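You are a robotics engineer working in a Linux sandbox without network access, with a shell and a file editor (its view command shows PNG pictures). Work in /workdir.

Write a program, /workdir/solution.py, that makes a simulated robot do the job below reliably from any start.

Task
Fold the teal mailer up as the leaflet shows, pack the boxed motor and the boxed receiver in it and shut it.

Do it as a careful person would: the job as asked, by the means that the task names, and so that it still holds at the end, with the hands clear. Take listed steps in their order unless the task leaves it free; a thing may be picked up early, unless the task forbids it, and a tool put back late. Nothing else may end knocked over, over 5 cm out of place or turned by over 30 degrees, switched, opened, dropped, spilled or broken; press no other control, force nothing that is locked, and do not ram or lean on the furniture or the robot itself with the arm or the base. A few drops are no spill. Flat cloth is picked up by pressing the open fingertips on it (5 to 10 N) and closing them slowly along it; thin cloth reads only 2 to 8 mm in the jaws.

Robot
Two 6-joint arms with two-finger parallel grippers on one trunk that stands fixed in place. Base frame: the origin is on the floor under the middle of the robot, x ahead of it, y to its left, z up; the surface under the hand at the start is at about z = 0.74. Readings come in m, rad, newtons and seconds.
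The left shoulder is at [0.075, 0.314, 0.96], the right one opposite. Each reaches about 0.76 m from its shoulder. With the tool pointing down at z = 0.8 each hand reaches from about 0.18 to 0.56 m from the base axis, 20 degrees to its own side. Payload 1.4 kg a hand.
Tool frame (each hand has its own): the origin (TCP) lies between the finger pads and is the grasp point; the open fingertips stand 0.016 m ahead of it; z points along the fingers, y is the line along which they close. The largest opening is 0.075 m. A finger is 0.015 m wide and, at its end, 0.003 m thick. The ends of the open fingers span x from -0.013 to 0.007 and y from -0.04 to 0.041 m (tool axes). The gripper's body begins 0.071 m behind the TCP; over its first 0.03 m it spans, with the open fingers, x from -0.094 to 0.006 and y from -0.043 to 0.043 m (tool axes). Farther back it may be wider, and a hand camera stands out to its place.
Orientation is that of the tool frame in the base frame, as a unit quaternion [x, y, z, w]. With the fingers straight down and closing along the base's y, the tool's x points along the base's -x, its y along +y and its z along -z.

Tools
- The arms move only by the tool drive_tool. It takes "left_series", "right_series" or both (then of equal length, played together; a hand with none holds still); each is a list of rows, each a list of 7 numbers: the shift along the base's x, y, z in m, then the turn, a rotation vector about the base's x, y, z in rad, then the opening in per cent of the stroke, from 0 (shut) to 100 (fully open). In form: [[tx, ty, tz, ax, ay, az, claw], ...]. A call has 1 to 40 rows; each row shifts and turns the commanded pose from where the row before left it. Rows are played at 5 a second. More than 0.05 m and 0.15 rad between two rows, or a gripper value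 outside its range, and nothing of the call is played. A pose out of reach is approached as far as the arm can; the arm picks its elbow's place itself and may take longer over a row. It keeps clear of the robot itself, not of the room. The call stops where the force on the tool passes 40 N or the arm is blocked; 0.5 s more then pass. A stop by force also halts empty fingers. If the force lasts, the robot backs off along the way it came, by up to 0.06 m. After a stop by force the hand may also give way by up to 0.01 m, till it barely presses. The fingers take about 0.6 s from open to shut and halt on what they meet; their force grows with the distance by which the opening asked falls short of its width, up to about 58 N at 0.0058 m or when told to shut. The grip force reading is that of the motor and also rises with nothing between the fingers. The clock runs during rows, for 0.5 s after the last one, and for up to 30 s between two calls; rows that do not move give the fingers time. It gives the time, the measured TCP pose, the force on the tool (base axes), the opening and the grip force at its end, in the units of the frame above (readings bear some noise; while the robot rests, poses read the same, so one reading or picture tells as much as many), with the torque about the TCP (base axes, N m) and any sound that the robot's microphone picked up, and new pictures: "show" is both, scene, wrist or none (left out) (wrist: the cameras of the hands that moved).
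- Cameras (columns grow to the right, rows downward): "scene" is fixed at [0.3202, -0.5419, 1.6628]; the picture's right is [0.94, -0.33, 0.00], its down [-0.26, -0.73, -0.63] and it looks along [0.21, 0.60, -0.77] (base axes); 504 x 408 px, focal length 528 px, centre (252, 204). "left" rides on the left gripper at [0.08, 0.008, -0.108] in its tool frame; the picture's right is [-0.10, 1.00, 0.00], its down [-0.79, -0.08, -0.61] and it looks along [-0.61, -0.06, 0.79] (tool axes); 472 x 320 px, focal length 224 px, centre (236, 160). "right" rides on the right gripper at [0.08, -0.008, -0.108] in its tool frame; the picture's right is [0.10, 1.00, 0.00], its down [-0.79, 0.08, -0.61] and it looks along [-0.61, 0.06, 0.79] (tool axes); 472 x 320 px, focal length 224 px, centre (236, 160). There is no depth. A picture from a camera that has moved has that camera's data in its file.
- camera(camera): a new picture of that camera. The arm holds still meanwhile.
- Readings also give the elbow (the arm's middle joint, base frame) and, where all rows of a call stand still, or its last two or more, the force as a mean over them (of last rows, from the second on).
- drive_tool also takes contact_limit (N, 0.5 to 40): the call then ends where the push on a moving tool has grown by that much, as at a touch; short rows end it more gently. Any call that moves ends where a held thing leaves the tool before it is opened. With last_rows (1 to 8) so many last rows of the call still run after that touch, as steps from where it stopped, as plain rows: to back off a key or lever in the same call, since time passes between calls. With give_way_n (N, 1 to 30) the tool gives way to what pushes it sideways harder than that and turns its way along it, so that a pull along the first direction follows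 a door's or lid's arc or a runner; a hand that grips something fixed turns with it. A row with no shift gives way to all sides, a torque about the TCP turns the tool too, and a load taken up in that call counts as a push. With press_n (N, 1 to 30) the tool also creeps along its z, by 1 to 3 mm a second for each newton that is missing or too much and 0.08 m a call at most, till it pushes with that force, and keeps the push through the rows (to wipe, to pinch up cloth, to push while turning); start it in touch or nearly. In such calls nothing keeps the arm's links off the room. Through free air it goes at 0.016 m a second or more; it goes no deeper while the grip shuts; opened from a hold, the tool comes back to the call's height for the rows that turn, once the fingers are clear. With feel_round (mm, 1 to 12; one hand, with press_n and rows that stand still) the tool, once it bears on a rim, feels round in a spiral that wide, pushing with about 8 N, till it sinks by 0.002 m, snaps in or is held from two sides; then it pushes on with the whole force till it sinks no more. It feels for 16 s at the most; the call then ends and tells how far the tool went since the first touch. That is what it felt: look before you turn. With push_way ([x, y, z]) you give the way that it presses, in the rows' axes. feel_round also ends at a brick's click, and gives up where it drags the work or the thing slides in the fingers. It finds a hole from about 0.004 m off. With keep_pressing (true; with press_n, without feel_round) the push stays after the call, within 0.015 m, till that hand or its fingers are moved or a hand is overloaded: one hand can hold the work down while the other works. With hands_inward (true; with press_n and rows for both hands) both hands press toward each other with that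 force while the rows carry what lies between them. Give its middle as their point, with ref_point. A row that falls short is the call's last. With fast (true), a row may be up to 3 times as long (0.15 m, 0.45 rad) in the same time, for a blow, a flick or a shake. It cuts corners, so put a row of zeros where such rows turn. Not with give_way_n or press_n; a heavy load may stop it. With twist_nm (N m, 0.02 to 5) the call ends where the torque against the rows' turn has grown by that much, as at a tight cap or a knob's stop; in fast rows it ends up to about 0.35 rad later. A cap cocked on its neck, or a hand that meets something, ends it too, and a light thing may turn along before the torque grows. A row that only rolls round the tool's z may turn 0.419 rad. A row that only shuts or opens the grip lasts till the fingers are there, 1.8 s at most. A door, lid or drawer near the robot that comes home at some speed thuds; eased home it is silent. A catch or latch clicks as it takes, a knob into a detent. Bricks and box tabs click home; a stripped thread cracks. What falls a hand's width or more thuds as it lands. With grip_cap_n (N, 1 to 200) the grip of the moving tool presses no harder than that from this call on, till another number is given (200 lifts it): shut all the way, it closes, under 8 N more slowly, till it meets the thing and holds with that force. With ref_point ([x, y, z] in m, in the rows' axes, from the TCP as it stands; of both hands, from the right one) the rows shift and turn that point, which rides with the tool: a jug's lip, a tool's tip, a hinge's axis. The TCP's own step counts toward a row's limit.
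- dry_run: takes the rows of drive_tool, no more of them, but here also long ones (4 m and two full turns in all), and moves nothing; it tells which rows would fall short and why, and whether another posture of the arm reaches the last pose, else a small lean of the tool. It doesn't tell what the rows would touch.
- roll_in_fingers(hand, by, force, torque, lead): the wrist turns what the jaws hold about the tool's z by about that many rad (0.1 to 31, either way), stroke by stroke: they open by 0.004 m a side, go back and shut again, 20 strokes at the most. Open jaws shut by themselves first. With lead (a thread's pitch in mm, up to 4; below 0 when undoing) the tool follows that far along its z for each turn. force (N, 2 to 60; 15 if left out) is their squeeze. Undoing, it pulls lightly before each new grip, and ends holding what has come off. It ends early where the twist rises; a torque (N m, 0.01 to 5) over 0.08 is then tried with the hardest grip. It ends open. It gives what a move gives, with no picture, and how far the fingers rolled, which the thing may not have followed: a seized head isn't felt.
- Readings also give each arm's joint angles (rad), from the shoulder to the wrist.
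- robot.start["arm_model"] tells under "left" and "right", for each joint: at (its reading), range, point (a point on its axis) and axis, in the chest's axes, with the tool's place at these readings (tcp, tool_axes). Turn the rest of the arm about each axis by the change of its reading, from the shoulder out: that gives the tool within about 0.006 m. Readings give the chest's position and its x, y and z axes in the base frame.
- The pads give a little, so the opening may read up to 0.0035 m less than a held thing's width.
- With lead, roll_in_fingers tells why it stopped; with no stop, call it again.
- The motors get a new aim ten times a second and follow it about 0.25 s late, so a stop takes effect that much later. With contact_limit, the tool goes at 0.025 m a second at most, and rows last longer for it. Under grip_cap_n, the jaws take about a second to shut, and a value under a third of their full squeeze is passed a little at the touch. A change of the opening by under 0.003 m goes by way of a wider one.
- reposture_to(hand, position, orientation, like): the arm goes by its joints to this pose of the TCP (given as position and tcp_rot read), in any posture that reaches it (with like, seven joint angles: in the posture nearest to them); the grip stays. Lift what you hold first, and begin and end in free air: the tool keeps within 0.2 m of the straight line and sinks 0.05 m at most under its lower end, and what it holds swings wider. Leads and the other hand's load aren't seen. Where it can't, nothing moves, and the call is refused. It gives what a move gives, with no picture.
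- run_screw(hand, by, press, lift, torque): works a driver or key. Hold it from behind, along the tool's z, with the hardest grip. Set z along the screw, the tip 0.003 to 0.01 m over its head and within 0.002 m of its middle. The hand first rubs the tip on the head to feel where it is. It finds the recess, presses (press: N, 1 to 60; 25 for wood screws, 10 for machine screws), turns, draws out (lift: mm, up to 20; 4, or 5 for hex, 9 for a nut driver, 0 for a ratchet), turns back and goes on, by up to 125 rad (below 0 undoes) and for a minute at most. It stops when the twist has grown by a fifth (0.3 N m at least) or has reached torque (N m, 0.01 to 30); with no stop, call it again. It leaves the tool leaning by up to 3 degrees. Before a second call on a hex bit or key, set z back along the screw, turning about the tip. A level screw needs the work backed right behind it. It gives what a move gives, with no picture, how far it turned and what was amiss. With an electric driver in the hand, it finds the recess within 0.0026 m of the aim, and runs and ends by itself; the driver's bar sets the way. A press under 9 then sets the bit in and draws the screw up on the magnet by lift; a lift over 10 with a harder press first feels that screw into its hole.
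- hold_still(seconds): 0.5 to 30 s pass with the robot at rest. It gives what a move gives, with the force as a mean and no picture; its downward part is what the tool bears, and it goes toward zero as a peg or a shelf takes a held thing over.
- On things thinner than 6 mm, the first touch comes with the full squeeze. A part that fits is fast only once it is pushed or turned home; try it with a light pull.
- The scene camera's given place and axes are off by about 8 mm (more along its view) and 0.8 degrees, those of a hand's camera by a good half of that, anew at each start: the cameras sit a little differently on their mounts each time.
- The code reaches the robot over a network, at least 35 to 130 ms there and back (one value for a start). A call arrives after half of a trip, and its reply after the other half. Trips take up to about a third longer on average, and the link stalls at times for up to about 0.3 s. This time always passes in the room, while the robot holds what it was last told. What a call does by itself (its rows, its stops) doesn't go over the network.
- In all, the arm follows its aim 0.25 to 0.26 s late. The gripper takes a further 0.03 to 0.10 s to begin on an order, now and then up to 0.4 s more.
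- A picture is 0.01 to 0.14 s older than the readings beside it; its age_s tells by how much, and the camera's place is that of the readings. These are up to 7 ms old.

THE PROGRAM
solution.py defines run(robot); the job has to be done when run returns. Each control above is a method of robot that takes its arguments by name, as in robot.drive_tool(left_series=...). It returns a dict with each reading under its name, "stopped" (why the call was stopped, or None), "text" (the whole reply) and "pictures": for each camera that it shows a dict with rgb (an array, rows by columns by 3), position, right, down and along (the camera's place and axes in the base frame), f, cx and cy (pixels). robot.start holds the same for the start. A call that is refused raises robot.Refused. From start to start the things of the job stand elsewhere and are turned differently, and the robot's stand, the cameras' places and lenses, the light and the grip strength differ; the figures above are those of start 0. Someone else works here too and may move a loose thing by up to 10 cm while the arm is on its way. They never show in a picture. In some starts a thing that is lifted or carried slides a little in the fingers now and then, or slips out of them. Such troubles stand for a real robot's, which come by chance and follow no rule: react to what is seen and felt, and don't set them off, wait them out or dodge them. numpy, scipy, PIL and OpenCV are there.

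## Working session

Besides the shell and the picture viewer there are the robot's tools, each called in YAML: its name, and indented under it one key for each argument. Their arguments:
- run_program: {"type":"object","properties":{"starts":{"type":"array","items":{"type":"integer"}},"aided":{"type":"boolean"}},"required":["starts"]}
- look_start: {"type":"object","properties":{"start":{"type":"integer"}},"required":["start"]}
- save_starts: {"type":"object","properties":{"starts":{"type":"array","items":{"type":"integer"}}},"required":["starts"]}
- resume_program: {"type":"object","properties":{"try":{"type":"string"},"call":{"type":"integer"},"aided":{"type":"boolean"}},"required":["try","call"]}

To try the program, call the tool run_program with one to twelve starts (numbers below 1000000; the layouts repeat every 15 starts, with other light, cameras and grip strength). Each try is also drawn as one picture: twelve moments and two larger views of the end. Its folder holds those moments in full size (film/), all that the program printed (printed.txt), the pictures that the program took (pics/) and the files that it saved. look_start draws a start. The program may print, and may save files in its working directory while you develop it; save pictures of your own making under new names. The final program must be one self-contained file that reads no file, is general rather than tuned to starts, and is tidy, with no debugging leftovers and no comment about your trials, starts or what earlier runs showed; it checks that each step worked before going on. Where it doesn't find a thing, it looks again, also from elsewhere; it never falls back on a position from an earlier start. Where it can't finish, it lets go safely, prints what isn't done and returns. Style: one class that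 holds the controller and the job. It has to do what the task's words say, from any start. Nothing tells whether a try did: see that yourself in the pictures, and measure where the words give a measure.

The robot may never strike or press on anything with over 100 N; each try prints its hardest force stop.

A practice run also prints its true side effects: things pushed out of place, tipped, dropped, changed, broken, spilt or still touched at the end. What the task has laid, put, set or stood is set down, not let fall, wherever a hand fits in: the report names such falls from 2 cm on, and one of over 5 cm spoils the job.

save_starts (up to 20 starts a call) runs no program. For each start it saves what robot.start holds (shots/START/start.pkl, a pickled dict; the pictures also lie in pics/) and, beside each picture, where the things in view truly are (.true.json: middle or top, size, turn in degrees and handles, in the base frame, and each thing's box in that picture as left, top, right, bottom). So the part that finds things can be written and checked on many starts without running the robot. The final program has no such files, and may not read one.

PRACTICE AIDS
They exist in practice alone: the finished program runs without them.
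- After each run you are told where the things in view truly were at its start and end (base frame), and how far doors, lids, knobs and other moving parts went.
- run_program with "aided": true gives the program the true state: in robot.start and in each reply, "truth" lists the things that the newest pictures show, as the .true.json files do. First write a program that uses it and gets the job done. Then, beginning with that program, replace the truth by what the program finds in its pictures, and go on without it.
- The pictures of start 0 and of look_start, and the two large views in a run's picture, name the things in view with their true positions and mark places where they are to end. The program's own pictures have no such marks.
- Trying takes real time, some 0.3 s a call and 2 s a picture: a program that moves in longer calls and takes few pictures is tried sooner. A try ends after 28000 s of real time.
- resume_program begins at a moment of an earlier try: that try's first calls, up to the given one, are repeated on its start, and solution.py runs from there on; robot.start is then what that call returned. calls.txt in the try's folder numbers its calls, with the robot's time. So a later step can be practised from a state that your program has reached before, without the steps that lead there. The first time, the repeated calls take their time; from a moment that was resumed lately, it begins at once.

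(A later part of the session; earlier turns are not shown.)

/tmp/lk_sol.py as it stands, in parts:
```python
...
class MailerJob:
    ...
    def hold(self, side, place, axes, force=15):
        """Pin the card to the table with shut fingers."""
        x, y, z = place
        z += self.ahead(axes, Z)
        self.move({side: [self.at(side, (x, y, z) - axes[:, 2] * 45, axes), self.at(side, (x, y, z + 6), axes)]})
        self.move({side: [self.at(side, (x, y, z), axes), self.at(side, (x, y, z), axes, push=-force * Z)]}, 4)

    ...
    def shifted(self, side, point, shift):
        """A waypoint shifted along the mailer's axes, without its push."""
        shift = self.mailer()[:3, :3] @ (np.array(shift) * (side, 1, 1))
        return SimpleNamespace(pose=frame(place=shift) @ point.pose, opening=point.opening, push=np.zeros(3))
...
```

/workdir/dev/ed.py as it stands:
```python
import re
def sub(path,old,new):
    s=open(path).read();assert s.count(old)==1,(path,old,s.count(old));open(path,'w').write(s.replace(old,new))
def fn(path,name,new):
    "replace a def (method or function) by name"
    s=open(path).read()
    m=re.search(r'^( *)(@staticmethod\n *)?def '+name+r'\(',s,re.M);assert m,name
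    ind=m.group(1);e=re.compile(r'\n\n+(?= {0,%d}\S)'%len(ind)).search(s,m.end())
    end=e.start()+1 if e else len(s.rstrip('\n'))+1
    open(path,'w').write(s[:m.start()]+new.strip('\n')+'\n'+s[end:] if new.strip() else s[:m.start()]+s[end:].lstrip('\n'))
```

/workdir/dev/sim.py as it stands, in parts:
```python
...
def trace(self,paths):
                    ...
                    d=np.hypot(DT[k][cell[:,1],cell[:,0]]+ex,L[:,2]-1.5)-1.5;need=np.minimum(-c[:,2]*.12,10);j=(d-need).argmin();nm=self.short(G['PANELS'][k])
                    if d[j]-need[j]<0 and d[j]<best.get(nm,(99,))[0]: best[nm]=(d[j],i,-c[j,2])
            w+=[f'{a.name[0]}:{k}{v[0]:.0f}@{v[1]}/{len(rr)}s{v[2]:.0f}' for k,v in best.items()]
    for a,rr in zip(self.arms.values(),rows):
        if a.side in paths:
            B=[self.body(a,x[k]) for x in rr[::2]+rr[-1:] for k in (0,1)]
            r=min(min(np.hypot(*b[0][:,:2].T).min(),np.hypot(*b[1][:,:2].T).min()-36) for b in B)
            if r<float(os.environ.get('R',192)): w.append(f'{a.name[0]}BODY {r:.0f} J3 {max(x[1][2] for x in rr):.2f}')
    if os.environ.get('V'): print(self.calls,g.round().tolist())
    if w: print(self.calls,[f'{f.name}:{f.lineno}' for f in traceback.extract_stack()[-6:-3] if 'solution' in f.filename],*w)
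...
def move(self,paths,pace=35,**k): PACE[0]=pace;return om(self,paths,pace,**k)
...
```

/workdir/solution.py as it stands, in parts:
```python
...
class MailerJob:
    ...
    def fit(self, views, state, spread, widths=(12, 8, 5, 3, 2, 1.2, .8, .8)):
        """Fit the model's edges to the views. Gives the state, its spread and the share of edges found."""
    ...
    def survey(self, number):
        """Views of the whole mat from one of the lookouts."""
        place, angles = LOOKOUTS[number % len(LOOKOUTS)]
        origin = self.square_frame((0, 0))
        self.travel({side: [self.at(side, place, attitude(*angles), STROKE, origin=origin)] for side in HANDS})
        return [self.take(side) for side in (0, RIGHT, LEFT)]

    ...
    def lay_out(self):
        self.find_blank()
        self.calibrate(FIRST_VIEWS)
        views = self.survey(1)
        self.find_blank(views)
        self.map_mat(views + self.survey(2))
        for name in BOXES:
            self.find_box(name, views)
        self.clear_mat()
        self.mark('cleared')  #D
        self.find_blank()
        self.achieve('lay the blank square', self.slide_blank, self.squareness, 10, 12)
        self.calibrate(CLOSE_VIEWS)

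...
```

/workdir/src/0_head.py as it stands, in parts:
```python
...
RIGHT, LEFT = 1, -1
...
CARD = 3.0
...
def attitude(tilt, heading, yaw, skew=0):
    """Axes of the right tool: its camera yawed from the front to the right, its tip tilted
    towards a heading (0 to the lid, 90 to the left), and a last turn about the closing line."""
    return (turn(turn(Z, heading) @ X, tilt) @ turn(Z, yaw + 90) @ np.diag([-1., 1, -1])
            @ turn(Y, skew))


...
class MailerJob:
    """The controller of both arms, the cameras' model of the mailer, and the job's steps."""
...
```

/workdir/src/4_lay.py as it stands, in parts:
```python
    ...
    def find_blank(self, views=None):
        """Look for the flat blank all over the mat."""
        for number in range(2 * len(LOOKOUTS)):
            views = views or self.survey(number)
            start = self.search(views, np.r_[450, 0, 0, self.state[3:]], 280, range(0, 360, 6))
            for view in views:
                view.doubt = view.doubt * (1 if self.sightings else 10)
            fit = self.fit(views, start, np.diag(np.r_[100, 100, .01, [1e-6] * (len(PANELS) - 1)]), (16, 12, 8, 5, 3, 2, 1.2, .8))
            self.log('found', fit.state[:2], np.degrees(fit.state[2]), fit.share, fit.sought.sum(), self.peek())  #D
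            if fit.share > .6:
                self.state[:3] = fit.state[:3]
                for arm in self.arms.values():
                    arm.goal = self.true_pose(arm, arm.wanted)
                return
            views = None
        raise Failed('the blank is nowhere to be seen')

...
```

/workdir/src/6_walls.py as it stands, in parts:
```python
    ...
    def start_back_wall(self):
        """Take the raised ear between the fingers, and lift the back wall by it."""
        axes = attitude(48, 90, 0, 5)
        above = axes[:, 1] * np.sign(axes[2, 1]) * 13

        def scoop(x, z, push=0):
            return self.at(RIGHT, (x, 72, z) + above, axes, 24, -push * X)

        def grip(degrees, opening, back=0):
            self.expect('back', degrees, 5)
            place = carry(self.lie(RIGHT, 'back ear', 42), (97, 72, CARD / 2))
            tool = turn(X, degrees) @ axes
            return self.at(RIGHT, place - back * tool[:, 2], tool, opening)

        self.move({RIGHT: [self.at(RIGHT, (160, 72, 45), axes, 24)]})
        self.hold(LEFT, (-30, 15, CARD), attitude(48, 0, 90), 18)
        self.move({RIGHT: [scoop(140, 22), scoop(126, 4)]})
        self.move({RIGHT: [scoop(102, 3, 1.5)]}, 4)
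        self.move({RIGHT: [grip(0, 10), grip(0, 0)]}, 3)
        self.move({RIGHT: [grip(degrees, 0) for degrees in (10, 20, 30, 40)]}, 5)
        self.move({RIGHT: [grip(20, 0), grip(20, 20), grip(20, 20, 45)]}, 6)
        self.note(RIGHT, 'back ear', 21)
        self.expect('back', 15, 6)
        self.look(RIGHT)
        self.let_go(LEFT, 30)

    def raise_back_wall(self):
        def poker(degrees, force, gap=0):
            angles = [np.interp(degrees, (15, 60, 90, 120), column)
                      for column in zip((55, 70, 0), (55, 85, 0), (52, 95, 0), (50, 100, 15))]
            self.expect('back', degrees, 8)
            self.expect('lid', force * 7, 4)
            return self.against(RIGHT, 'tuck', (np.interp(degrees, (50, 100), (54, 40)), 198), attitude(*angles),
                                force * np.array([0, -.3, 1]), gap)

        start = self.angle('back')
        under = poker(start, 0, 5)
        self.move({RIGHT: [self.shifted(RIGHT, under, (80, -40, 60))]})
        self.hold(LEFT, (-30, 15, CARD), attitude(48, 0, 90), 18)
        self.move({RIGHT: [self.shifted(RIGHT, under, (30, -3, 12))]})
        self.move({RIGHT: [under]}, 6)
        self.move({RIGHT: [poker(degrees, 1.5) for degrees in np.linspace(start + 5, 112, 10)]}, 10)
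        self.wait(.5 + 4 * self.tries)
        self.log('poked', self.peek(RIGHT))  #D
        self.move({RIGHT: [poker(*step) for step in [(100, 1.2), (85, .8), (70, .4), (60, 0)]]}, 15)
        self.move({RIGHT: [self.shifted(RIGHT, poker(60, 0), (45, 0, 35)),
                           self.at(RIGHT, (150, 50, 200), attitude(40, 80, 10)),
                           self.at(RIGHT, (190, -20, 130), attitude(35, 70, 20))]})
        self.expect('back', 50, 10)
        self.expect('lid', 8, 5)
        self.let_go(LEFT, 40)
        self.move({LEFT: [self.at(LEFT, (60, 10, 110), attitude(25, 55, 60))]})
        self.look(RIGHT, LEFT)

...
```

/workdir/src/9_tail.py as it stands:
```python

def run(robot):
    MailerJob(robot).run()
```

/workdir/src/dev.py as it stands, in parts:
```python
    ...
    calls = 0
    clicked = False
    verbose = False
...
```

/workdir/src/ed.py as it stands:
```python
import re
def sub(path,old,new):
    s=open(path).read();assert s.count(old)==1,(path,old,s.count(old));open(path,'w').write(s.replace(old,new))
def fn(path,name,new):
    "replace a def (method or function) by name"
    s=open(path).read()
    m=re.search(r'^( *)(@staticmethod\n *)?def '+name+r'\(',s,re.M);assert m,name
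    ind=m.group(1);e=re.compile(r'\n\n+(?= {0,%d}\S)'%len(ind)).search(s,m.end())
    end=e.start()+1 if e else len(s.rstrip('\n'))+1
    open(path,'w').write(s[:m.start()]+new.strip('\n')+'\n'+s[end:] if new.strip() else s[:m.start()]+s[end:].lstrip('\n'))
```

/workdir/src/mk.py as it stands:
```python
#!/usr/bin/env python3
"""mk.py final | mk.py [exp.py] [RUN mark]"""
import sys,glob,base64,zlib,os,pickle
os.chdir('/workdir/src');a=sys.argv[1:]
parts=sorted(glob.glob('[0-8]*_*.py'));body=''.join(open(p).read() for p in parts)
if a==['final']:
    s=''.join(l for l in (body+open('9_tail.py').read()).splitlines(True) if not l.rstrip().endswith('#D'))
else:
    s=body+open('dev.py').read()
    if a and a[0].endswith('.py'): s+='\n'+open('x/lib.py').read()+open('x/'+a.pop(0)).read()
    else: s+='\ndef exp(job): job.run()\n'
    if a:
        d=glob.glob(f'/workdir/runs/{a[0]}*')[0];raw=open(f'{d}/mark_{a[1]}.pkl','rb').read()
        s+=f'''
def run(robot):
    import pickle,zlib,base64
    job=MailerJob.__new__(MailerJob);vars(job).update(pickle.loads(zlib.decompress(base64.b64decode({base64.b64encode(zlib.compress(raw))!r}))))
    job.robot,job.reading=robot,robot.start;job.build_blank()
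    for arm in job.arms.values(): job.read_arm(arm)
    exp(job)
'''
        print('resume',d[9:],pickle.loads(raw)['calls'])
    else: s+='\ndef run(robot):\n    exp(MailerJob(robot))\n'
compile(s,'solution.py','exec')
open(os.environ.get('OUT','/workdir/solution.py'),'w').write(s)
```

```bash
cd /workdir/src; sed -i 's/^    clicked = False$/    clicked = False\n    tries = 0\n    latched = set()/' dev.py
cat > x/restsim.py <<'E'
def exp(job):
    import os
    job.state[:3]=float(os.environ.get('X0',405)),0,-np.pi/2
    job.pack=lambda:None
    ow=MailerJob.wrap_strip
    def w(s,side): ow(s,side);s.clicked=True
    MailerJob.wrap_strip=w
    job.run(1)
E
./mk.py restsim.py 096_start15 s1; R=150 ../dev/sim.py 2>&1 | cut -c1-200 | head -70
```

```text
resume runs/096_start15 103
127 ['raise_walls:1802', 'achieve:1766', 'raise_back_wall:1351'] GAP 8@36/37
129 ['raise_walls:1802', 'achieve:1766', 'raise_back_wall:1354'] GAP 12@0/15 r:tuck-1@11/15s21
135 ['raise_walls:1804', 'achieve:1766', 'raise_front_wall:1373'] rBODY 145 J3 2.41
raise the front wall: the fingers missed the front wall
TROUBLE raise the front wall the fingers missed the front wall 
141 ['achieve:1770', 'recover:1749', 'retreat:1743'] l:back-1@0/2s33 l:lid-1@1/2s92 l:tuck-0@0/2s92 l:Lw-1@0/2s85
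142 ['achieve:1770', 'recover:1749', 'retreat:1743'] l:back-1@0/2s33 l:lid-1@1/2s92 l:tuck-0@0/2s92 l:Lw-1@0/2s85
143 ['achieve:1770', 'recover:1749', 'retreat:1743'] l:back-1@1/8s14 l:lid-1@0/8s76 l:tuck-1@0/8s78 l:Lw-1@0/8s85
150 ['raise_walls:1804', 'achieve:1766', 'raise_front_wall:1373'] rBODY 145 J3 2.41
raise the front wall: the fingers missed the front wall
TROUBLE raise the front wall the fingers missed the front wall 
156 ['achieve:1770', 'recover:1749', 'retreat:1743'] l:back-1@0/2s33 l:lid-1@1/2s92 l:tuck-0@0/2s92 l:Lw-1@0/2s85
157 ['achieve:1770', 'recover:1749', 'retreat:1743'] l:back-1@0/2s33 l:lid-1@1/2s92 l:tuck-0@0/2s92 l:Lw-1@0/2s85
158 ['achieve:1770', 'recover:1749', 'retreat:1743'] l:back-1@1/8s14 l:lid-1@0/8s76 l:tuck-1@0/8s78 l:Lw-1@0/8s85
165 ['raise_walls:1804', 'achieve:1766', 'raise_front_wall:1373'] rBODY 145 J3 2.41
raise the front wall: the fingers missed the front wall
TROUBLE raise the front wall the fingers missed the front wall 
171 ['achieve:1770', 'recover:1749', 'retreat:1743'] l:back-1@0/2s33 l:lid-1@1/2s92 l:tuck-0@0/2s92 l:Lw-1@0/2s85
172 ['achieve:1770', 'recover:1749', 'retreat:1743'] l:back-1@0/2s33 l:lid-1@1/2s92 l:tuck-0@0/2s92 l:Lw-1@0/2s85
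173 ['achieve:1770', 'recover:1749', 'retreat:1743'] l:back-1@1/8s14 l:lid-1@0/8s76 l:tuck-1@0/8s78 l:Lw-1@0/8s85
180 ['raise_walls:1804', 'achieve:1766', 'raise_front_wall:1373'] rBODY 145 J3 2.41
raise the front wall: the fingers missed the front wall
TROUBLE raise the front wall the fingers missed the front wall 
186 ['achieve:1770', 'recover:1749', 'retreat:1743'] l:back-1@0/2s33 l:lid-1@1/2s92 l:tuck-0@0/2s92 l:Lw-1@0/2s85
187 ['achieve:1770', 'recover:1749', 'retreat:1743'] l:back-1@1/2s33 l:lid-1@0/2s92 l:tuck-0@1/2s92 l:Lw-1@1/2s85
188 ['achieve:1770', 'recover:1749', 'retreat:1743'] l:back-1@1/8s14 l:lid-1@0/8s76 l:tuck-1@0/8s78 l:Lw-1@0/8s85
Not done: raise the front wall
FAILED raise_walls raise the front wall 
ok t=206
```

```bash
cd /workdir/src; python3 - <<'E'
from ed import *
sub('6_walls.py',"""        self.move({RIGHT: [self.shifted(RIGHT, under, (80, -40, 60))]})
        self.hold(LEFT, (-30, 15, CARD), attitude(48, 0, 90), 18)
        self.move({RIGHT: [self.shifted(RIGHT, under, (30, -3, 12))]})
""","""        self.hold(LEFT, (-30, 15, CARD), attitude(48, 0, 90), 18)
        self.move({RIGHT: [self.shifted(RIGHT, under, (80, -40, 60)), self.shifted(RIGHT, under, (30, -3, 12))]})
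""")
sub('../dev/sim.py',"    if os.environ.get('V')","    for a in self.arms.values(): a.width=max(a.opening,2.5)\n    if os.environ.get('V')")
E
./mk.py restsim.py 096_start15 s1; R=150 ../dev/sim.py 2>&1 | cut -c1-200 | sed "s/'//g" | head -70
```

```text
resume runs/096_start15 103
126 [raise_walls:1801, achieve:1765, raise_back_wall:1350] GAP 8@36/37
128 [raise_walls:1801, achieve:1765, raise_back_wall:1353] GAP 12@0/15 r:tuck-1@11/15s21
134 [raise_walls:1803, achieve:1765, raise_front_wall:1372] rBODY 145 J3 2.41
136 [raise_walls:1803, achieve:1765, raise_front_wall:1376] l:back-1@0/14s14 l:lid1@0/14s76 l:tuck4@0/14s76 l:Lw1@0/14s76
141 [achieve:1765, crease_front_wall:1394, hold:1244] l:lid4@5/6s76
147 [achieve:1765, crease_front_wall:1402, let_go:1248] l:lid1@0/16s76
165 [achieve:1765, fold_ears:1448, release:1584] l:front-1@2/6s21
185 [achieve:1765, fold_ears:1448, release:1584] r:front-1@3/6s21
193 [lift_strips:1813, achieve:1765, lift_strip:1483] l:back-1@1/16s13 l:lid-1@0/16s76 l:tuck-1@0/16s76
194 [achieve:1765, lift_strip:1484, pin:1434] l:tuck-1@11/13s102 l:lid-1@9/13s54 l:Lw-1@12/13s86
197 [lift_strips:1813, achieve:1765, lift_strip:1487] r:Ri-1@7/11s13
199 [achieve:1765, lift_strip:1491, let_go:1248] l:lid2@2/18s63 l:Lw6@2/18s76
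206 [lift_strips:1813, achieve:1765, lift_strip:1483] r:back-1@1/16s13 r:lid-1@0/16s82 r:tuck3@0/16s84
207 [achieve:1765, lift_strip:1484, pin:1434] r:tuck-1@11/13s102 r:lid-1@9/13s54 r:Rw-1@12/13s84
210 [lift_strips:1813, achieve:1765, lift_strip:1487] l:Li-1@7/11s13
212 [achieve:1765, lift_strip:1491, let_go:1248] r:lid2@0/18s63
218 [achieve:1765, close_wall:1824, lean_lid:1551] r:tuck-1@8/9s21
221 [achieve:1765, close_wall:1824, lean_lid:1554] r:tuck-1@2/9s21
228 [close_wall:1827, w:2103, wrap_strip:1518] GAP 9@4/9
236 [close_wall:1827, w:2103, wrap_strip:1528] r:Ri0@0/8s14
243 [achieve:1765, close_wall:1835, release:1584] l:lid7@5/6s63 l:tuck7@3/6s63
248 [achieve:1765, close_wall:1821, clamp:1577] r:Ro0@4/6s14 r:Rt1@2/6s33 r:Ri-1@4/6s21
262 [close_wall:1827, w:2103, wrap_strip:1528] l:Li0@0/8s14
270 [achieve:1765, close_wall:1839, release:1584] r:Ro-1@3/6s21 r:Rt2@3/6s33 r:Ri1@0/6s21
284 [achieve:1765, with_front_held:1862, release:1584] l:front4@2/6s33
298 [achieve:1765, with_front_held:1862, release:1584] r:front4@2/6s33
308 [with_front_held:1859, fold_tuck:1641, release:1584] r:front4@3/6s33
309 [with_front_held:1859, fold_tuck:1641, release:1585] AIMGAP 17@2/7
313 [achieve:1765, with_front_held:1859, fold_tuck:1646] lJ3 0.05
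315 [achieve:1765, with_front_held:1859, fold_tuck:1648] lJ3 0.10
316 [achieve:1765, with_front_held:1859, fold_tuck:1649] lJ3 0.10
ok t=612
```

```bash
cd /workdir/src; python3 - <<'E'
from ed import *
sub('4_lay.py',"view.doubt * (1 if self.sightings else 10)","view.doubt * (3 if self.sightings else 10)")
sub('4_lay.py',"                self.state[:3] = fit.state[:3]\n","                self.state[:3], self.spread[:3, :3] = fit.state[:3], np.diag([9, 9, 4e-4])\n                self.spread[:3, 3:], self.spread[3:, :3] = 0, 0\n")
sub('4_lay.py',"        views = self.survey(1)\n","") if 0 else None
E
./mk.py; python3 -m pyflakes ../solution.py 2>&1 | head
```

```text
python3.13: No module named pyflakes
```

run_program:
  starts: [15,19,20,23,24,28,16,17,22,27]
  aided: true

```text
start 15: the program ran to its end; ended at 840 s after 429 calls; force stops 0; side effects: none; picture: runs/097_start15/film.png
truly, at the start (base frame, m): teal mailer middle [0.445, 0.081, 0.741], turned -65.0 degrees; boxed motor middle [0.509, 0.268, 0.75], turned 137.0 degrees; teal mailer inside top [0.449, 0.082, 0.743], turned -65.0 degrees; boxed receiver middle [0.626, -0.143, 0.748], turned 17.0 degrees; teal mailer left inner wall middle [0.372, 0.239, 0.742], turned to -0.0 degrees (shut 90.0, open 0.0); teal mailer left wall top middle [0.385, 0.211, 0.742], turned to -0.0 degrees (shut 90.0, open 0.0); teal mailer left outer wall middle [0.398, 0.182, 0.742], turned to 0.0 degrees (shut 90.0, open 0.0); teal mailer left front ear middle [0.339, 0.141, 0.742], turned to 0.0 degrees (shut 90.0, open 0.0); teal mailer left back ear middle [0.468, 0.2, 0.741], turned to 0.0 degrees (shut 90.0, open 0.0); red thumb nut middle [0.366, -0.455, 0.747], turned -90.0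 degrees; red thumb nut middle [0.366, -0.403, 0.747], turned -90.0 degrees; guard post middle [0.44, -0.415, 0.784], turned -90.0 degrees; teal mailer front wall middle [0.379, 0.05, 0.742], turned to -0.0 degrees (shut 90.0, open 0.0); guard post middle [0.44, -0.46, 0.784], turned -90.0 degrees; guard post middle [0.44, -0.505, 0.784], turned -90.0 degrees; brass spacer block middle [0.366, -0.535, 0.746], turned -87.0 degrees
truly, at the end (base frame, m): teal mailer middle [0.408, 0.002, 0.741], turned -89.0 degrees; boxed motor middle [0.408, 0.038, 0.753], turned 2.0 degrees; teal mailer inside top [0.412, 0.002, 0.743], turned -89.0 degrees; boxed receiver middle [0.624, -0.048, 0.748], turned 18.0 degrees; teal mailer right lid wing middle [0.484, -0.09, 0.835], turned to 0.0 degrees (shut 90.0, open 0.0); teal mailer tuck flap middle [0.517, 0.003, 0.893], turned to -1.3 degrees (shut 90.0, open 0.0); teal mailer left lid wing middle [0.481, 0.095, 0.835], turned to 0.0 degrees (shut 90.0, open 0.0); teal mailer left wall top middle [0.407, 0.082, 0.799], turned to 89.0 degrees (shut 90.0, open 0.0); teal mailer lid middle [0.483, 0.003, 0.835], turned to -21.4 degrees (shut 90.0, open 0.0); teal mailer right back ear middle [0.439, -0.078, 0.771], turned to 89.2 degrees (shut 90.0, open 0.0); teal mailer right wall top middle [0.409, -0.079, 0.799], turned to 89.0 degrees (shut 90.0, open 0.0); teal mailer left front ear middle [0.377, 0.081, 0.771], turned to 89.2 degrees (shut 90.0, open 0.0); teal mailer left outer wall middle [0.407, 0.085, 0.77], turned to 89.4 degrees (shut 90.0, open 0.0); teal mailer right inner wall middle [0.409, -0.075, 0.771], turned to 90.3 degrees (shut 90.0, open 0.0); teal mailer right front ear middle [0.38, -0.079, 0.771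], turned to 89.2 degrees (shut 90.0, open 0.0); teal mailer back wall middle [0.457, 0.002, 0.77], turned to 81.3 degrees (shut 90.0, open 0.0)
truly, parts that move: teal mailer left inner wall turns from 90 (shut) to 0 (open) degrees: -0 at the start, -0 to 101 on the way, 90.3 at the end; teal mailer left wall top turns from 90 (shut) to 0 (open) degrees: -0 at the start, -0 to 90.2 on the way, 89 at the end; teal mailer left outer wall turns from 90 (shut) to 0 (open) degrees: 0 at the start, 0 to 91.3 on the way, 89.4 at the end; teal mailer left front ear turns from 90 (shut) to 0 (open) degrees: 0 at the start, -6.4 to 158.7 on the way, 89.2 at the end; teal mailer left back ear turns from 90 (shut) to 0 (open) degrees: 0 at the start, 0 to 146.2 on the way, 89.2 at the end; teal mailer front wall turns from 90 (shut) to 0 (open) degrees: -0 at the start, -0 to 137.9 on the way, 81.5 at the end; teal mailer right front ear turns from 90 (shut) to 0 (open) degrees: -0 at the start, -6.4 to 160 on the way, 89.2 at the end; teal mailer back wall turns from 90 (shut) to 0 (open) degrees: -0 at the start, -0 to 98.8 on the way, 81.3 at the end
raise the back wall: the right hand cannot reach its place
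Not done: there is no place to put the receiver aside

start 19: the program ran to its end; ended at 1405 s after 603 calls; force stops 0; side effects: none; picture: runs/097_start19/film.png
truly, at the start (base frame, m): teal mailer middle [0.492, -0.094, 0.741], turned -33.0 degrees; boxed motor middle [0.445, 0.208, 0.75], turned -13.0 degrees; teal mailer inside top [0.494, -0.091, 0.743], turned -33.0 degrees; boxed receiver middle [0.5, -0.455, 0.748], turned -90.0 degrees; red thumb nut middle [0.366, -0.553, 0.747], turned -90.0 degrees; red thumb nut middle [0.366, -0.605, 0.747], turned -90.0 degrees; teal mailer left inner wall middle [0.346, 0.002, 0.741], turned to -0.0 degrees (shut 90.0, open 0.0); teal mailer left wall top middle [0.372, -0.015, 0.741], turned to -0.0 degrees (shut 90.0, open 0.0); guard post middle [0.44, -0.565, 0.784], turned -90.0 degrees; guard post middle [0.44, -0.61, 0.784], turned -90.0 degrees; brass spacer block middle [0.366, -0.685, 0.746], turned -87.0 degrees; guard post middle [0.44, -0.655, 0.784], turned -90.0 degrees; teal mailer left outer wall middle [0.398, -0.032, 0.741], turned to -0.0 degrees (shut 90.0, open 0.0); teal mailer left back ear middle [0.449, 0.02, 0.741], turned to 0.0 degrees (shut 90.0, open 0.0); teal mailer left lid wing middle [0.494, 0.077, 0.741], turned to 0.0 degrees (shut 90.0, open 0.0); teal mailer left front ear middle [0.37, -0.099, 0.741], turned to -0.0 degrees (shut 90.0, open 0.0)
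truly, at the end (base frame, m): teal mailer middle [0.427, 0.005, 0.741], turned -88.0 degrees; boxed motor middle [0.429, 0.048, 0.753], turned 2.0 degrees; teal mailer inside top [0.431, 0.005, 0.743], turned -88.0 degrees; boxed receiver middle [0.424, -0.04, 0.751], turned 93.0 degrees; teal mailer left lid wing middle [0.435, 0.078, 0.814], turned to 89.3 degrees (shut 90.0, open 0.0); teal mailer left wall top middle [0.424, 0.085, 0.799], turned to 85.9 degrees (shut 90.0, open 0.0); teal mailer right lid wing middle [0.441, -0.066, 0.814], turned to 91.5 degrees (shut 90.0, open 0.0); teal mailer right wall top middle [0.43, -0.075, 0.799], turned to 83.6 degrees (shut 90.0, open 0.0); teal mailer left front ear middle [0.393, 0.084, 0.771], turned to 89.2 degrees (shut 90.0, open 0.0); teal mailer left outer wall middle [0.424, 0.089, 0.77], turned to 89.3 degrees (shut 90.0, open 0.0); teal mailer right front ear middle [0.399, -0.076, 0.771], turned to 89.2 degrees (shut 90.0, open 0.0); teal mailer right outer wall middle [0.43, -0.078, 0.77], turned to 89.4 degrees (shut 90.0, open 0.0); teal mailer left inner wall middle [0.424, 0.081, 0.771], turned to 93.3 degrees (shut 90.0, open 0.0); teal mailer right inner wall middle [0.43, -0.071, 0.772], turned to 95.6 degrees (shut 90.0, open 0.0); teal mailer tuck flap middle [0.398, 0.004, 0.86], turned to 44.9 degrees (shut 90.0, open 0.0); pink drone battery middle [0.37, 0.37, 0.753], turned -93.0 degrees
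truly, parts that move: teal mailer left inner wall turns from 90 (shut) to 0 (open) degrees: -0 at the start, -0 to 106.6 on the way, 93.3 at the end; teal mailer left wall top turns from 90 (shut) to 0 (open) degrees: -0 at the start, -0 to 88.9 on the way, 85.9 at the end; teal mailer left outer wall turns from 90 (shut) to 0 (open) degrees: -0 at the start, -0 to 91.9 on the way, 89.3 at the end; teal mailer left back ear turns from 90 (shut) to 0 (open) degrees: 0 at the start, 0 to 150.6 on the way, 89.2 at the end; teal mailer left lid wing turns from 90 (shut) to 0 (open) degrees: 0 at the start, 0 to 155 on the way, 89.3 at the end; teal mailer left front ear turns from 90 (shut) to 0 (open) degrees: -0 at the start, -5.6 to 160.8 on the way, 89.2 at the end; teal mailer front wall turns from 90 (shut) to 0 (open) degrees: 0 at the start, 0 to 137.5 on the way, 79.2 at the end; teal mailer right front ear turns from 90 (shut) to 0 (open) degrees: -0 at the start, -5.6 to 155.6 on the way, 89.2 at the end
Not done: shut the lid

start 20: the program ran to its end; ended at 1448 s after 636 calls; force stops 0; side effects: none; picture: runs/097_start20/film.png
truly, at the start (base frame, m): teal mailer middle [0.387, 0.044, 0.741], turned -79.0 degrees; boxed motor middle [0.518, 0.308, 0.75], turned -123.0 degrees; teal mailer inside top [0.391, 0.045, 0.743], turned -79.0 degrees; boxed receiver middle [0.304, -0.157, 0.748], turned 91.0 degrees; pink drone battery middle [0.32, 0.57, 0.753], turned -93.0 degrees; stubby aerial middle [0.318, 0.66, 0.761], turned -90.0 degrees; teal mailer right front ear middle [0.336, -0.067, 0.741], turned to -0.0 degrees (shut 90.0, open 0.0); teal mailer front wall middle [0.316, 0.03, 0.741], turned to 0.0 degrees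 (shut 90.0, open 0.0); purple thumb nut middle [0.318, 0.713, 0.748], turned -90.0 degrees; yellow push-on propeller middle [0.448, 0.558, 0.748], turned -39.0 degrees; teal mailer right outer wall middle [0.408, -0.066, 0.741], turned to -0.0 degrees (shut 90.0, open 0.0); teal mailer right wall top middle [0.414, -0.097, 0.741], turned to -0.0 degrees (shut 90.0, open 0.0); teal mailer left front ear middle [0.298, 0.128, 0.741], turned to -0.0 degrees (shut 90.0, open 0.0); teal mailer right inner wall middle [0.42, -0.128, 0.741], turned to -0.0 degrees (shut 90.0, open 0.0); red push-on propeller middle [0.448, 0.683, 0.748], turned -70.0 degrees; teal mailer right back ear middle [0.476, -0.04, 0.741], turned to 0.0 degrees (shut 90.0, open 0.0)
truly, at the end (base frame, m): teal mailer middle [0.393, 0.037, 0.741], turned -86.0 degrees; boxed motor middle [0.382, 0.068, 0.753], turned -177.0 degrees; teal mailer inside top [0.397, 0.037, 0.743], turned -86.0 degrees; boxed receiver middle [0.391, -0.004, 0.751], turned 93.0 degrees; teal mailer left lid wing middle [0.394, 0.108, 0.815], turned to 92.9 degrees (shut 90.0, open 0.0); teal mailer left wall top middle [0.388, 0.117, 0.799], turned to 84.4 degrees (shut 90.0, open 0.0); teal mailer left outer wall middle [0.388, 0.12, 0.77], turned to 89.5 degrees (shut 90.0, open 0.0); teal mailer left inner wall middle [0.388, 0.113, 0.771], turned to 94.8 degrees (shut 90.0, open 0.0); teal mailer left back ear middle [0.416, 0.118, 0.77], turned to 89.3 degrees (shut 90.0, open 0.0); teal mailer right wall top middle [0.398, -0.044, 0.799], turned to 86.4 degrees (shut 90.0, open 0.0); teal mailer right lid wing middle [0.403, -0.034, 0.815], turned to 93.9 degrees (shut 90.0, open 0.0); teal mailer tuck flap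 middle [0.359, 0.034, 0.867], turned to 32.9 degrees (shut 90.0, open 0.0); teal mailer right outer wall middle [0.399, -0.047, 0.77], turned to 89.5 degrees (shut 90.0, open 0.0); teal mailer right inner wall middle [0.398, -0.04, 0.771], turned to 92.9 degrees (shut 90.0, open 0.0); teal mailer lid middle [0.413, 0.038, 0.83], turned to 47.7 degrees (shut 90.0, open 0.0); teal mailer right back ear middle [0.426, -0.042, 0.77], turned to 89.3 degrees (shut 90.0, open 0.0)
truly, parts that move: teal mailer right front ear turns from 90 (shut) to 0 (open) degrees: -0 at the start, -6.8 to 155.3 on the way, 89.4 at the end; teal mailer front wall turns from 90 (shut) to 0 (open) degrees: 0 at the start, 0 to 138.1 on the way, 91.3 at the end; teal mailer right outer wall turns from 90 (shut) to 0 (open) degrees: -0 at the start, -0 to 90.4 on the way, 89.5 at the end; teal mailer right wall top turns from 90 (shut) to 0 (open) degrees: -0 at the start, -0 to 91.4 on the way, 86.4 at the end; teal mailer left front ear turns from 90 (shut) to 0 (open) degrees: -0 at the start, -6.8 to 158.8 on the way, 89.4 at the end; teal mailer right inner wall turns from 90 (shut) to 0 (open) degrees: -0 at the start, -0 to 107.7 on the way, 92.9 at the end; teal mailer right back ear turns from 90 (shut) to 0 (open) degrees: 0 at the start, 0 to 143.1 on the way, 89.3 at the end; teal mailer left inner wall turns from 90 (shut) to 0 (open) degrees: -0 at the start, -0 to 107.6 on the way, 94.8 at the end
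raise the back wall: the right hand cannot reach its place

start 23: the program ran to its end; ended at 322 s after 253 calls; force stops 0; side effects: none; picture: runs/097_start23/film.png
truly, at the start (base frame, m): teal mailer middle [0.392, 0.039, 0.741], turned 8.0 degrees; boxed motor middle [0.281, 0.302, 0.75], turned -62.0 degrees; teal mailer inside top [0.392, 0.043, 0.743], turned 8.0 degrees; boxed receiver middle [0.402, -0.234, 0.748], turned -151.0 degrees; guard post middle [0.34, -0.46, 0.784], turned -90.0 degrees; guard post middle [0.34, -0.415, 0.784], turned -90.0 degrees; guard post middle [0.34, -0.505, 0.784], turned -90.0 degrees; red thumb nut middle [0.266, -0.455, 0.747], turned -90.0 degrees; red thumb nut middle [0.266, -0.403, 0.747], turned -90.0 degrees; teal mailer lid middle [0.372, 0.182, 0.741], turned to -0.0 degrees (shut 90.0, open 0.0); teal mailer tuck flap middle [0.363, 0.249, 0.741], turned to -0.0 degrees (shut 90.0, open 0.0); teal mailer back wall middle [0.382, 0.111, 0.741], turned to -0.0 degrees (shut 90.0, open 0.0); brass spacer block middle [0.266, -0.535, 0.746], turned -87.0 degrees; teal mailer left lid wing middle [0.281, 0.169, 0.741], turned to 0.0 degrees (shut 90.0, open 0.0); teal mailer right lid wing middle [0.464, 0.194, 0.741], turned to 0.0 degrees (shut 90.0, open 0.0); teal mailer left back ear middle [0.284, 0.096, 0.741], turned to 0.0 degrees (shut 90.0, open 0.0)
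truly, at the end (base frame, m): teal mailer middle [0.392, 0.039, 0.741], turned 8.0 degrees; boxed motor middle [0.281, 0.302, 0.75], turned -62.0 degrees; teal mailer inside top [0.392, 0.043, 0.743], turned 8.0 degrees; boxed receiver middle [0.431, -0.302, 0.748], turned -167.0 degrees; teal mailer front wall middle [0.402, -0.033, 0.741], turned to 0.0 degrees (shut 90.0, open 0.0); teal mailer left lid wing middle [0.281, 0.169, 0.741], turned to 0.0 degrees (shut 90.0, open 0.0); teal mailer left front ear middle [0.304, -0.046, 0.741], turned to -0.0 degrees (shut 90.0, open 0.0); teal mailer tuck flap middle [0.363, 0.249, 0.741], turned to -0.0 degrees (shut 90.0, open 0.0); teal mailer lid middle [0.372, 0.182, 0.741], turned to -0.0 degrees (shut 90.0, open 0.0); teal mailer right front ear middle [0.5, -0.018, 0.741], turned to -0.0 degrees (shut 90.0, open 0.0); teal mailer left back ear middle [0.284, 0.096, 0.741], turned to 0.0 degrees (shut 90.0, open 0.0); teal mailer left outer wall middle [0.281, 0.023, 0.741], turned to -0.0 degrees (shut 90.0, open 0.0); teal mailer left wall top middle [0.25, 0.019, 0.741], turned to -0.0 degrees (shut 90.0, open 0.0); teal mailer back wall middle [0.382, 0.111, 0.741], turned to -0.0 degrees (shut 90.0, open 0.0); teal mailer right outer wall middle [0.503, 0.055, 0.741], turned to -0.0 degrees (shut 90.0, open 0.0); teal mailer left inner wall middle [0.219, 0.015, 0.741], turned to -0.0 degrees (shut 90.0, open 0.0)
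truly, parts that move: teal mailer lid turns from 90 (shut) to 0 (open) degrees: -0 at the start, -0 to -0 on the way, -0 at the end; teal mailer tuck flap turns from 90 (shut) to 0 (open) degrees: -0 at the start, -0 to -0 on the way, -0 at the end; teal mailer back wall turns from 90 (shut) to 0 (open) degrees: -0 at the start, -0 to -0 on the way, -0 at the end; teal mailer left lid wing turns from 90 (shut) to 0 (open) degrees: 0 at the start, 0 to 0 on the way, 0 at the end; teal mailer right lid wing turns from 90 (shut) to 0 (open) degrees: 0 at the start, 0 to 0 on the way, 0 at the end; teal mailer left back ear turns from 90 (shut) to 0 (open) degrees: 0 at the start, 0 to 0 on the way, 0 at the end; teal mailer left front ear turns from 90 (shut) to 0 (open) degrees: -0 at the start, -0 to -0 on the way, -0 at the end; teal mailer left outer wall turns from 90 (shut) to 0 (open) degrees: -0 at the start, -0 to -0 on the way, -0 at the end
lay the blank square: an arm was stopped on its way
lay the blank square: an arm was stopped on its way
lay the blank square: an arm was stopped on its way
lay the blank square: an arm was stopped on its way
lay the blank square: an arm was stopped on its way
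lay the blank square: an arm was stopped on its way
lay the blank square: an arm was stopped on its way
lay the blank square: an arm was stopped on its way
lay the blank square: an arm was stopped on its way
lay the blank square: an arm was stopped on its way
lay the blank square: an arm was stopped on its way
lay the blank square: an arm was stopped on its way
Not done: lay the blank square

start 24: the program ran to its end; ended at 1303 s after 554 calls; force stops 0; side effects: none; picture: runs/097_start24/film.png
truly, at the start (base frame, m): teal mailer middle [0.472, -0.129, 0.741], turned -139.0 degrees; boxed motor middle [0.514, 0.189, 0.75], turned 75.0 degrees; teal mailer inside top [0.475, -0.132, 0.743], turned -139.0 degrees; boxed receiver middle [0.397, -0.39, 0.748], turned 28.0 degrees; pink drone battery middle [0.42, 0.42, 0.753], turned -93.0 degrees; stubby aerial middle [0.418, 0.51, 0.761], turned -90.0 degrees; teal mailer right inner wall middle [0.341, -0.244, 0.741], turned to -0.0 degrees (shut 90.0, open 0.0); teal mailer right wall top middle [0.364, -0.224, 0.741], turned to -0.0 degrees (shut 90.0, open 0.0); teal mailer right outer wall middle [0.388, -0.203, 0.741], turned to -0.0 degrees (shut 90.0, open 0.0); teal mailer right front ear middle [0.351, -0.14, 0.741], turned to -0.0 degrees (shut 90.0, open 0.0); purple thumb nut middle [0.418, 0.563, 0.748], turned -90.0 degrees; teal mailer right back ear middle [0.445, -0.248, 0.741], turned to 0.0 degrees (shut 90.0, open 0.0); yellow push-on propeller middle [0.548, 0.408, 0.748], turned -39.0 degrees; teal mailer right lid wing middle [0.498, -0.298, 0.741], turned to 0.0 degrees (shut 90.0, open 0.0); teal mailer front wall middle [0.424, -0.074, 0.741], turned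 to 0.0 degrees (shut 90.0, open 0.0); teal mailer back wall middle [0.52, -0.183, 0.741], turned to -0.0 degrees (shut 90.0, open 0.0)
truly, at the end (base frame, m): teal mailer middle [0.396, 0.015, 0.741], turned -72.0 degrees; boxed motor middle [0.378, 0.044, 0.753], turned 112.0 degrees; teal mailer inside top [0.4, 0.016, 0.743], turned -72.0 degrees; boxed receiver middle [0.411, -0.021, 0.751], turned 110.0 degrees; teal mailer right lid wing middle [0.428, -0.051, 0.819], turned to 87.8 degrees (shut 90.0, open 0.0); teal mailer left lid wing middle [0.382, 0.087, 0.819], turned to 88.8 degrees (shut 90.0, open 0.0); teal mailer right wall top middle [0.422, -0.061, 0.799], turned to 87.2 degrees (shut 90.0, open 0.0); teal mailer left wall top middle [0.371, 0.091, 0.799], turned to 85.5 degrees (shut 90.0, open 0.0); teal mailer left outer wall middle [0.37, 0.094, 0.77], turned to 89.5 degrees (shut 90.0, open 0.0); teal mailer right outer wall middle [0.423, -0.064, 0.77], turned to 89.5 degrees (shut 90.0, open 0.0); teal mailer left inner wall middle [0.373, 0.088, 0.771], turned to 93.8 degrees (shut 90.0, open 0.0); teal mailer right inner wall middle [0.42, -0.057, 0.771], turned to 92.1 degrees (shut 90.0, open 0.0); teal mailer left back ear middle [0.399, 0.1, 0.77], turned to 89.3 degrees (shut 90.0, open 0.0); teal mailer right back ear middle [0.449, -0.052, 0.77], turned to 89.3 degrees (shut 90.0, open 0.0); teal mailer tuck flap middle [0.371, 0.007, 0.87], turned to 40.3 degrees (shut 90.0, open 0.0); teal mailer lid middle [0.42, 0.023, 0.832], turned to 45.1 degrees (shut 90.0, open 0.0)
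truly, parts that move: teal mailer right inner wall turns from 90 (shut) to 0 (open) degrees: -0 at the start, -0 to 107.4 on the way, 92.1 at the end; teal mailer right wall top turns from 90 (shut) to 0 (open) degrees: -0 at the start, -0 to 90.9 on the way, 87.2 at the end; teal mailer right outer wall turns from 90 (shut) to 0 (open) degrees: -0 at the start, -0.1 to 90.4 on the way, 89.5 at the end; teal mailer right front ear turns from 90 (shut) to 0 (open) degrees: -0 at the start, -5 to 157.9 on the way, 89.4 at the end; teal mailer right back ear turns from 90 (shut) to 0 (open) degrees: 0 at the start, 0 to 143.4 on the way, 89.3 at the end; teal mailer right lid wing turns from 90 (shut) to 0 (open) degrees: 0 at the start, 0 to 149.6 on the way, 87.8 at the end; teal mailer front wall turns from 90 (shut) to 0 (open) degrees: 0 at the start, 0 to 137.2 on the way, 91.3 at the end; teal mailer back wall turns from 90 (shut) to 0 (open) degrees: -0 at the start, -0 to 98.9 on the way, 83.4 at the end

start 28: the program ran to its end; ended at 326 s after 259 calls; force stops 0; side effects: none; picture: runs/097_start28/film.png
truly, at the start (base frame, m): teal mailer middle [0.468, -0.016, 0.741], turned 103.0 degrees; boxed motor middle [0.307, 0.187, 0.75], turned -104.0 degrees; teal mailer inside top [0.464, -0.017, 0.743], turned 103.0 degrees; boxed receiver middle [0.389, -0.21, 0.748], turned -70.0 degrees; teal mailer left lid wing middle [0.348, -0.138, 0.741], turned to 0.0 degrees (shut 90.0, open 0.0); teal mailer right lid wing middle [0.307, 0.042, 0.741], turned to 0.0 degrees (shut 90.0, open 0.0); teal mailer right back ear middle [0.376, 0.065, 0.741], turned to 0.0 degrees (shut 90.0, open 0.0); teal mailer left back ear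 middle [0.421, -0.128, 0.741], turned to 0.0 degrees (shut 90.0, open 0.0); teal mailer right inner wall middle [0.429, 0.154, 0.741], turned to -0.0 degrees (shut 90.0, open 0.0); teal mailer right wall top middle [0.436, 0.124, 0.741], turned to -0.0 degrees (shut 90.0, open 0.0); teal mailer right outer wall middle [0.443, 0.093, 0.741], turned to -0.0 degrees (shut 90.0, open 0.0); teal mailer lid middle [0.327, -0.048, 0.741], turned to -0.0 degrees (shut 90.0, open 0.0); teal mailer tuck flap middle [0.261, -0.063, 0.741], turned to -0.0 degrees (shut 90.0, open 0.0); teal mailer left wall top middle [0.5, -0.156, 0.741], turned to -0.0 degrees (shut 90.0, open 0.0); teal mailer left outer wall middle [0.493, -0.125, 0.741], turned to -0.0 degrees (shut 90.0, open 0.0); teal mailer left inner wall middle [0.507, -0.186, 0.741], turned to -0.0 degrees (shut 90.0, open 0.0)
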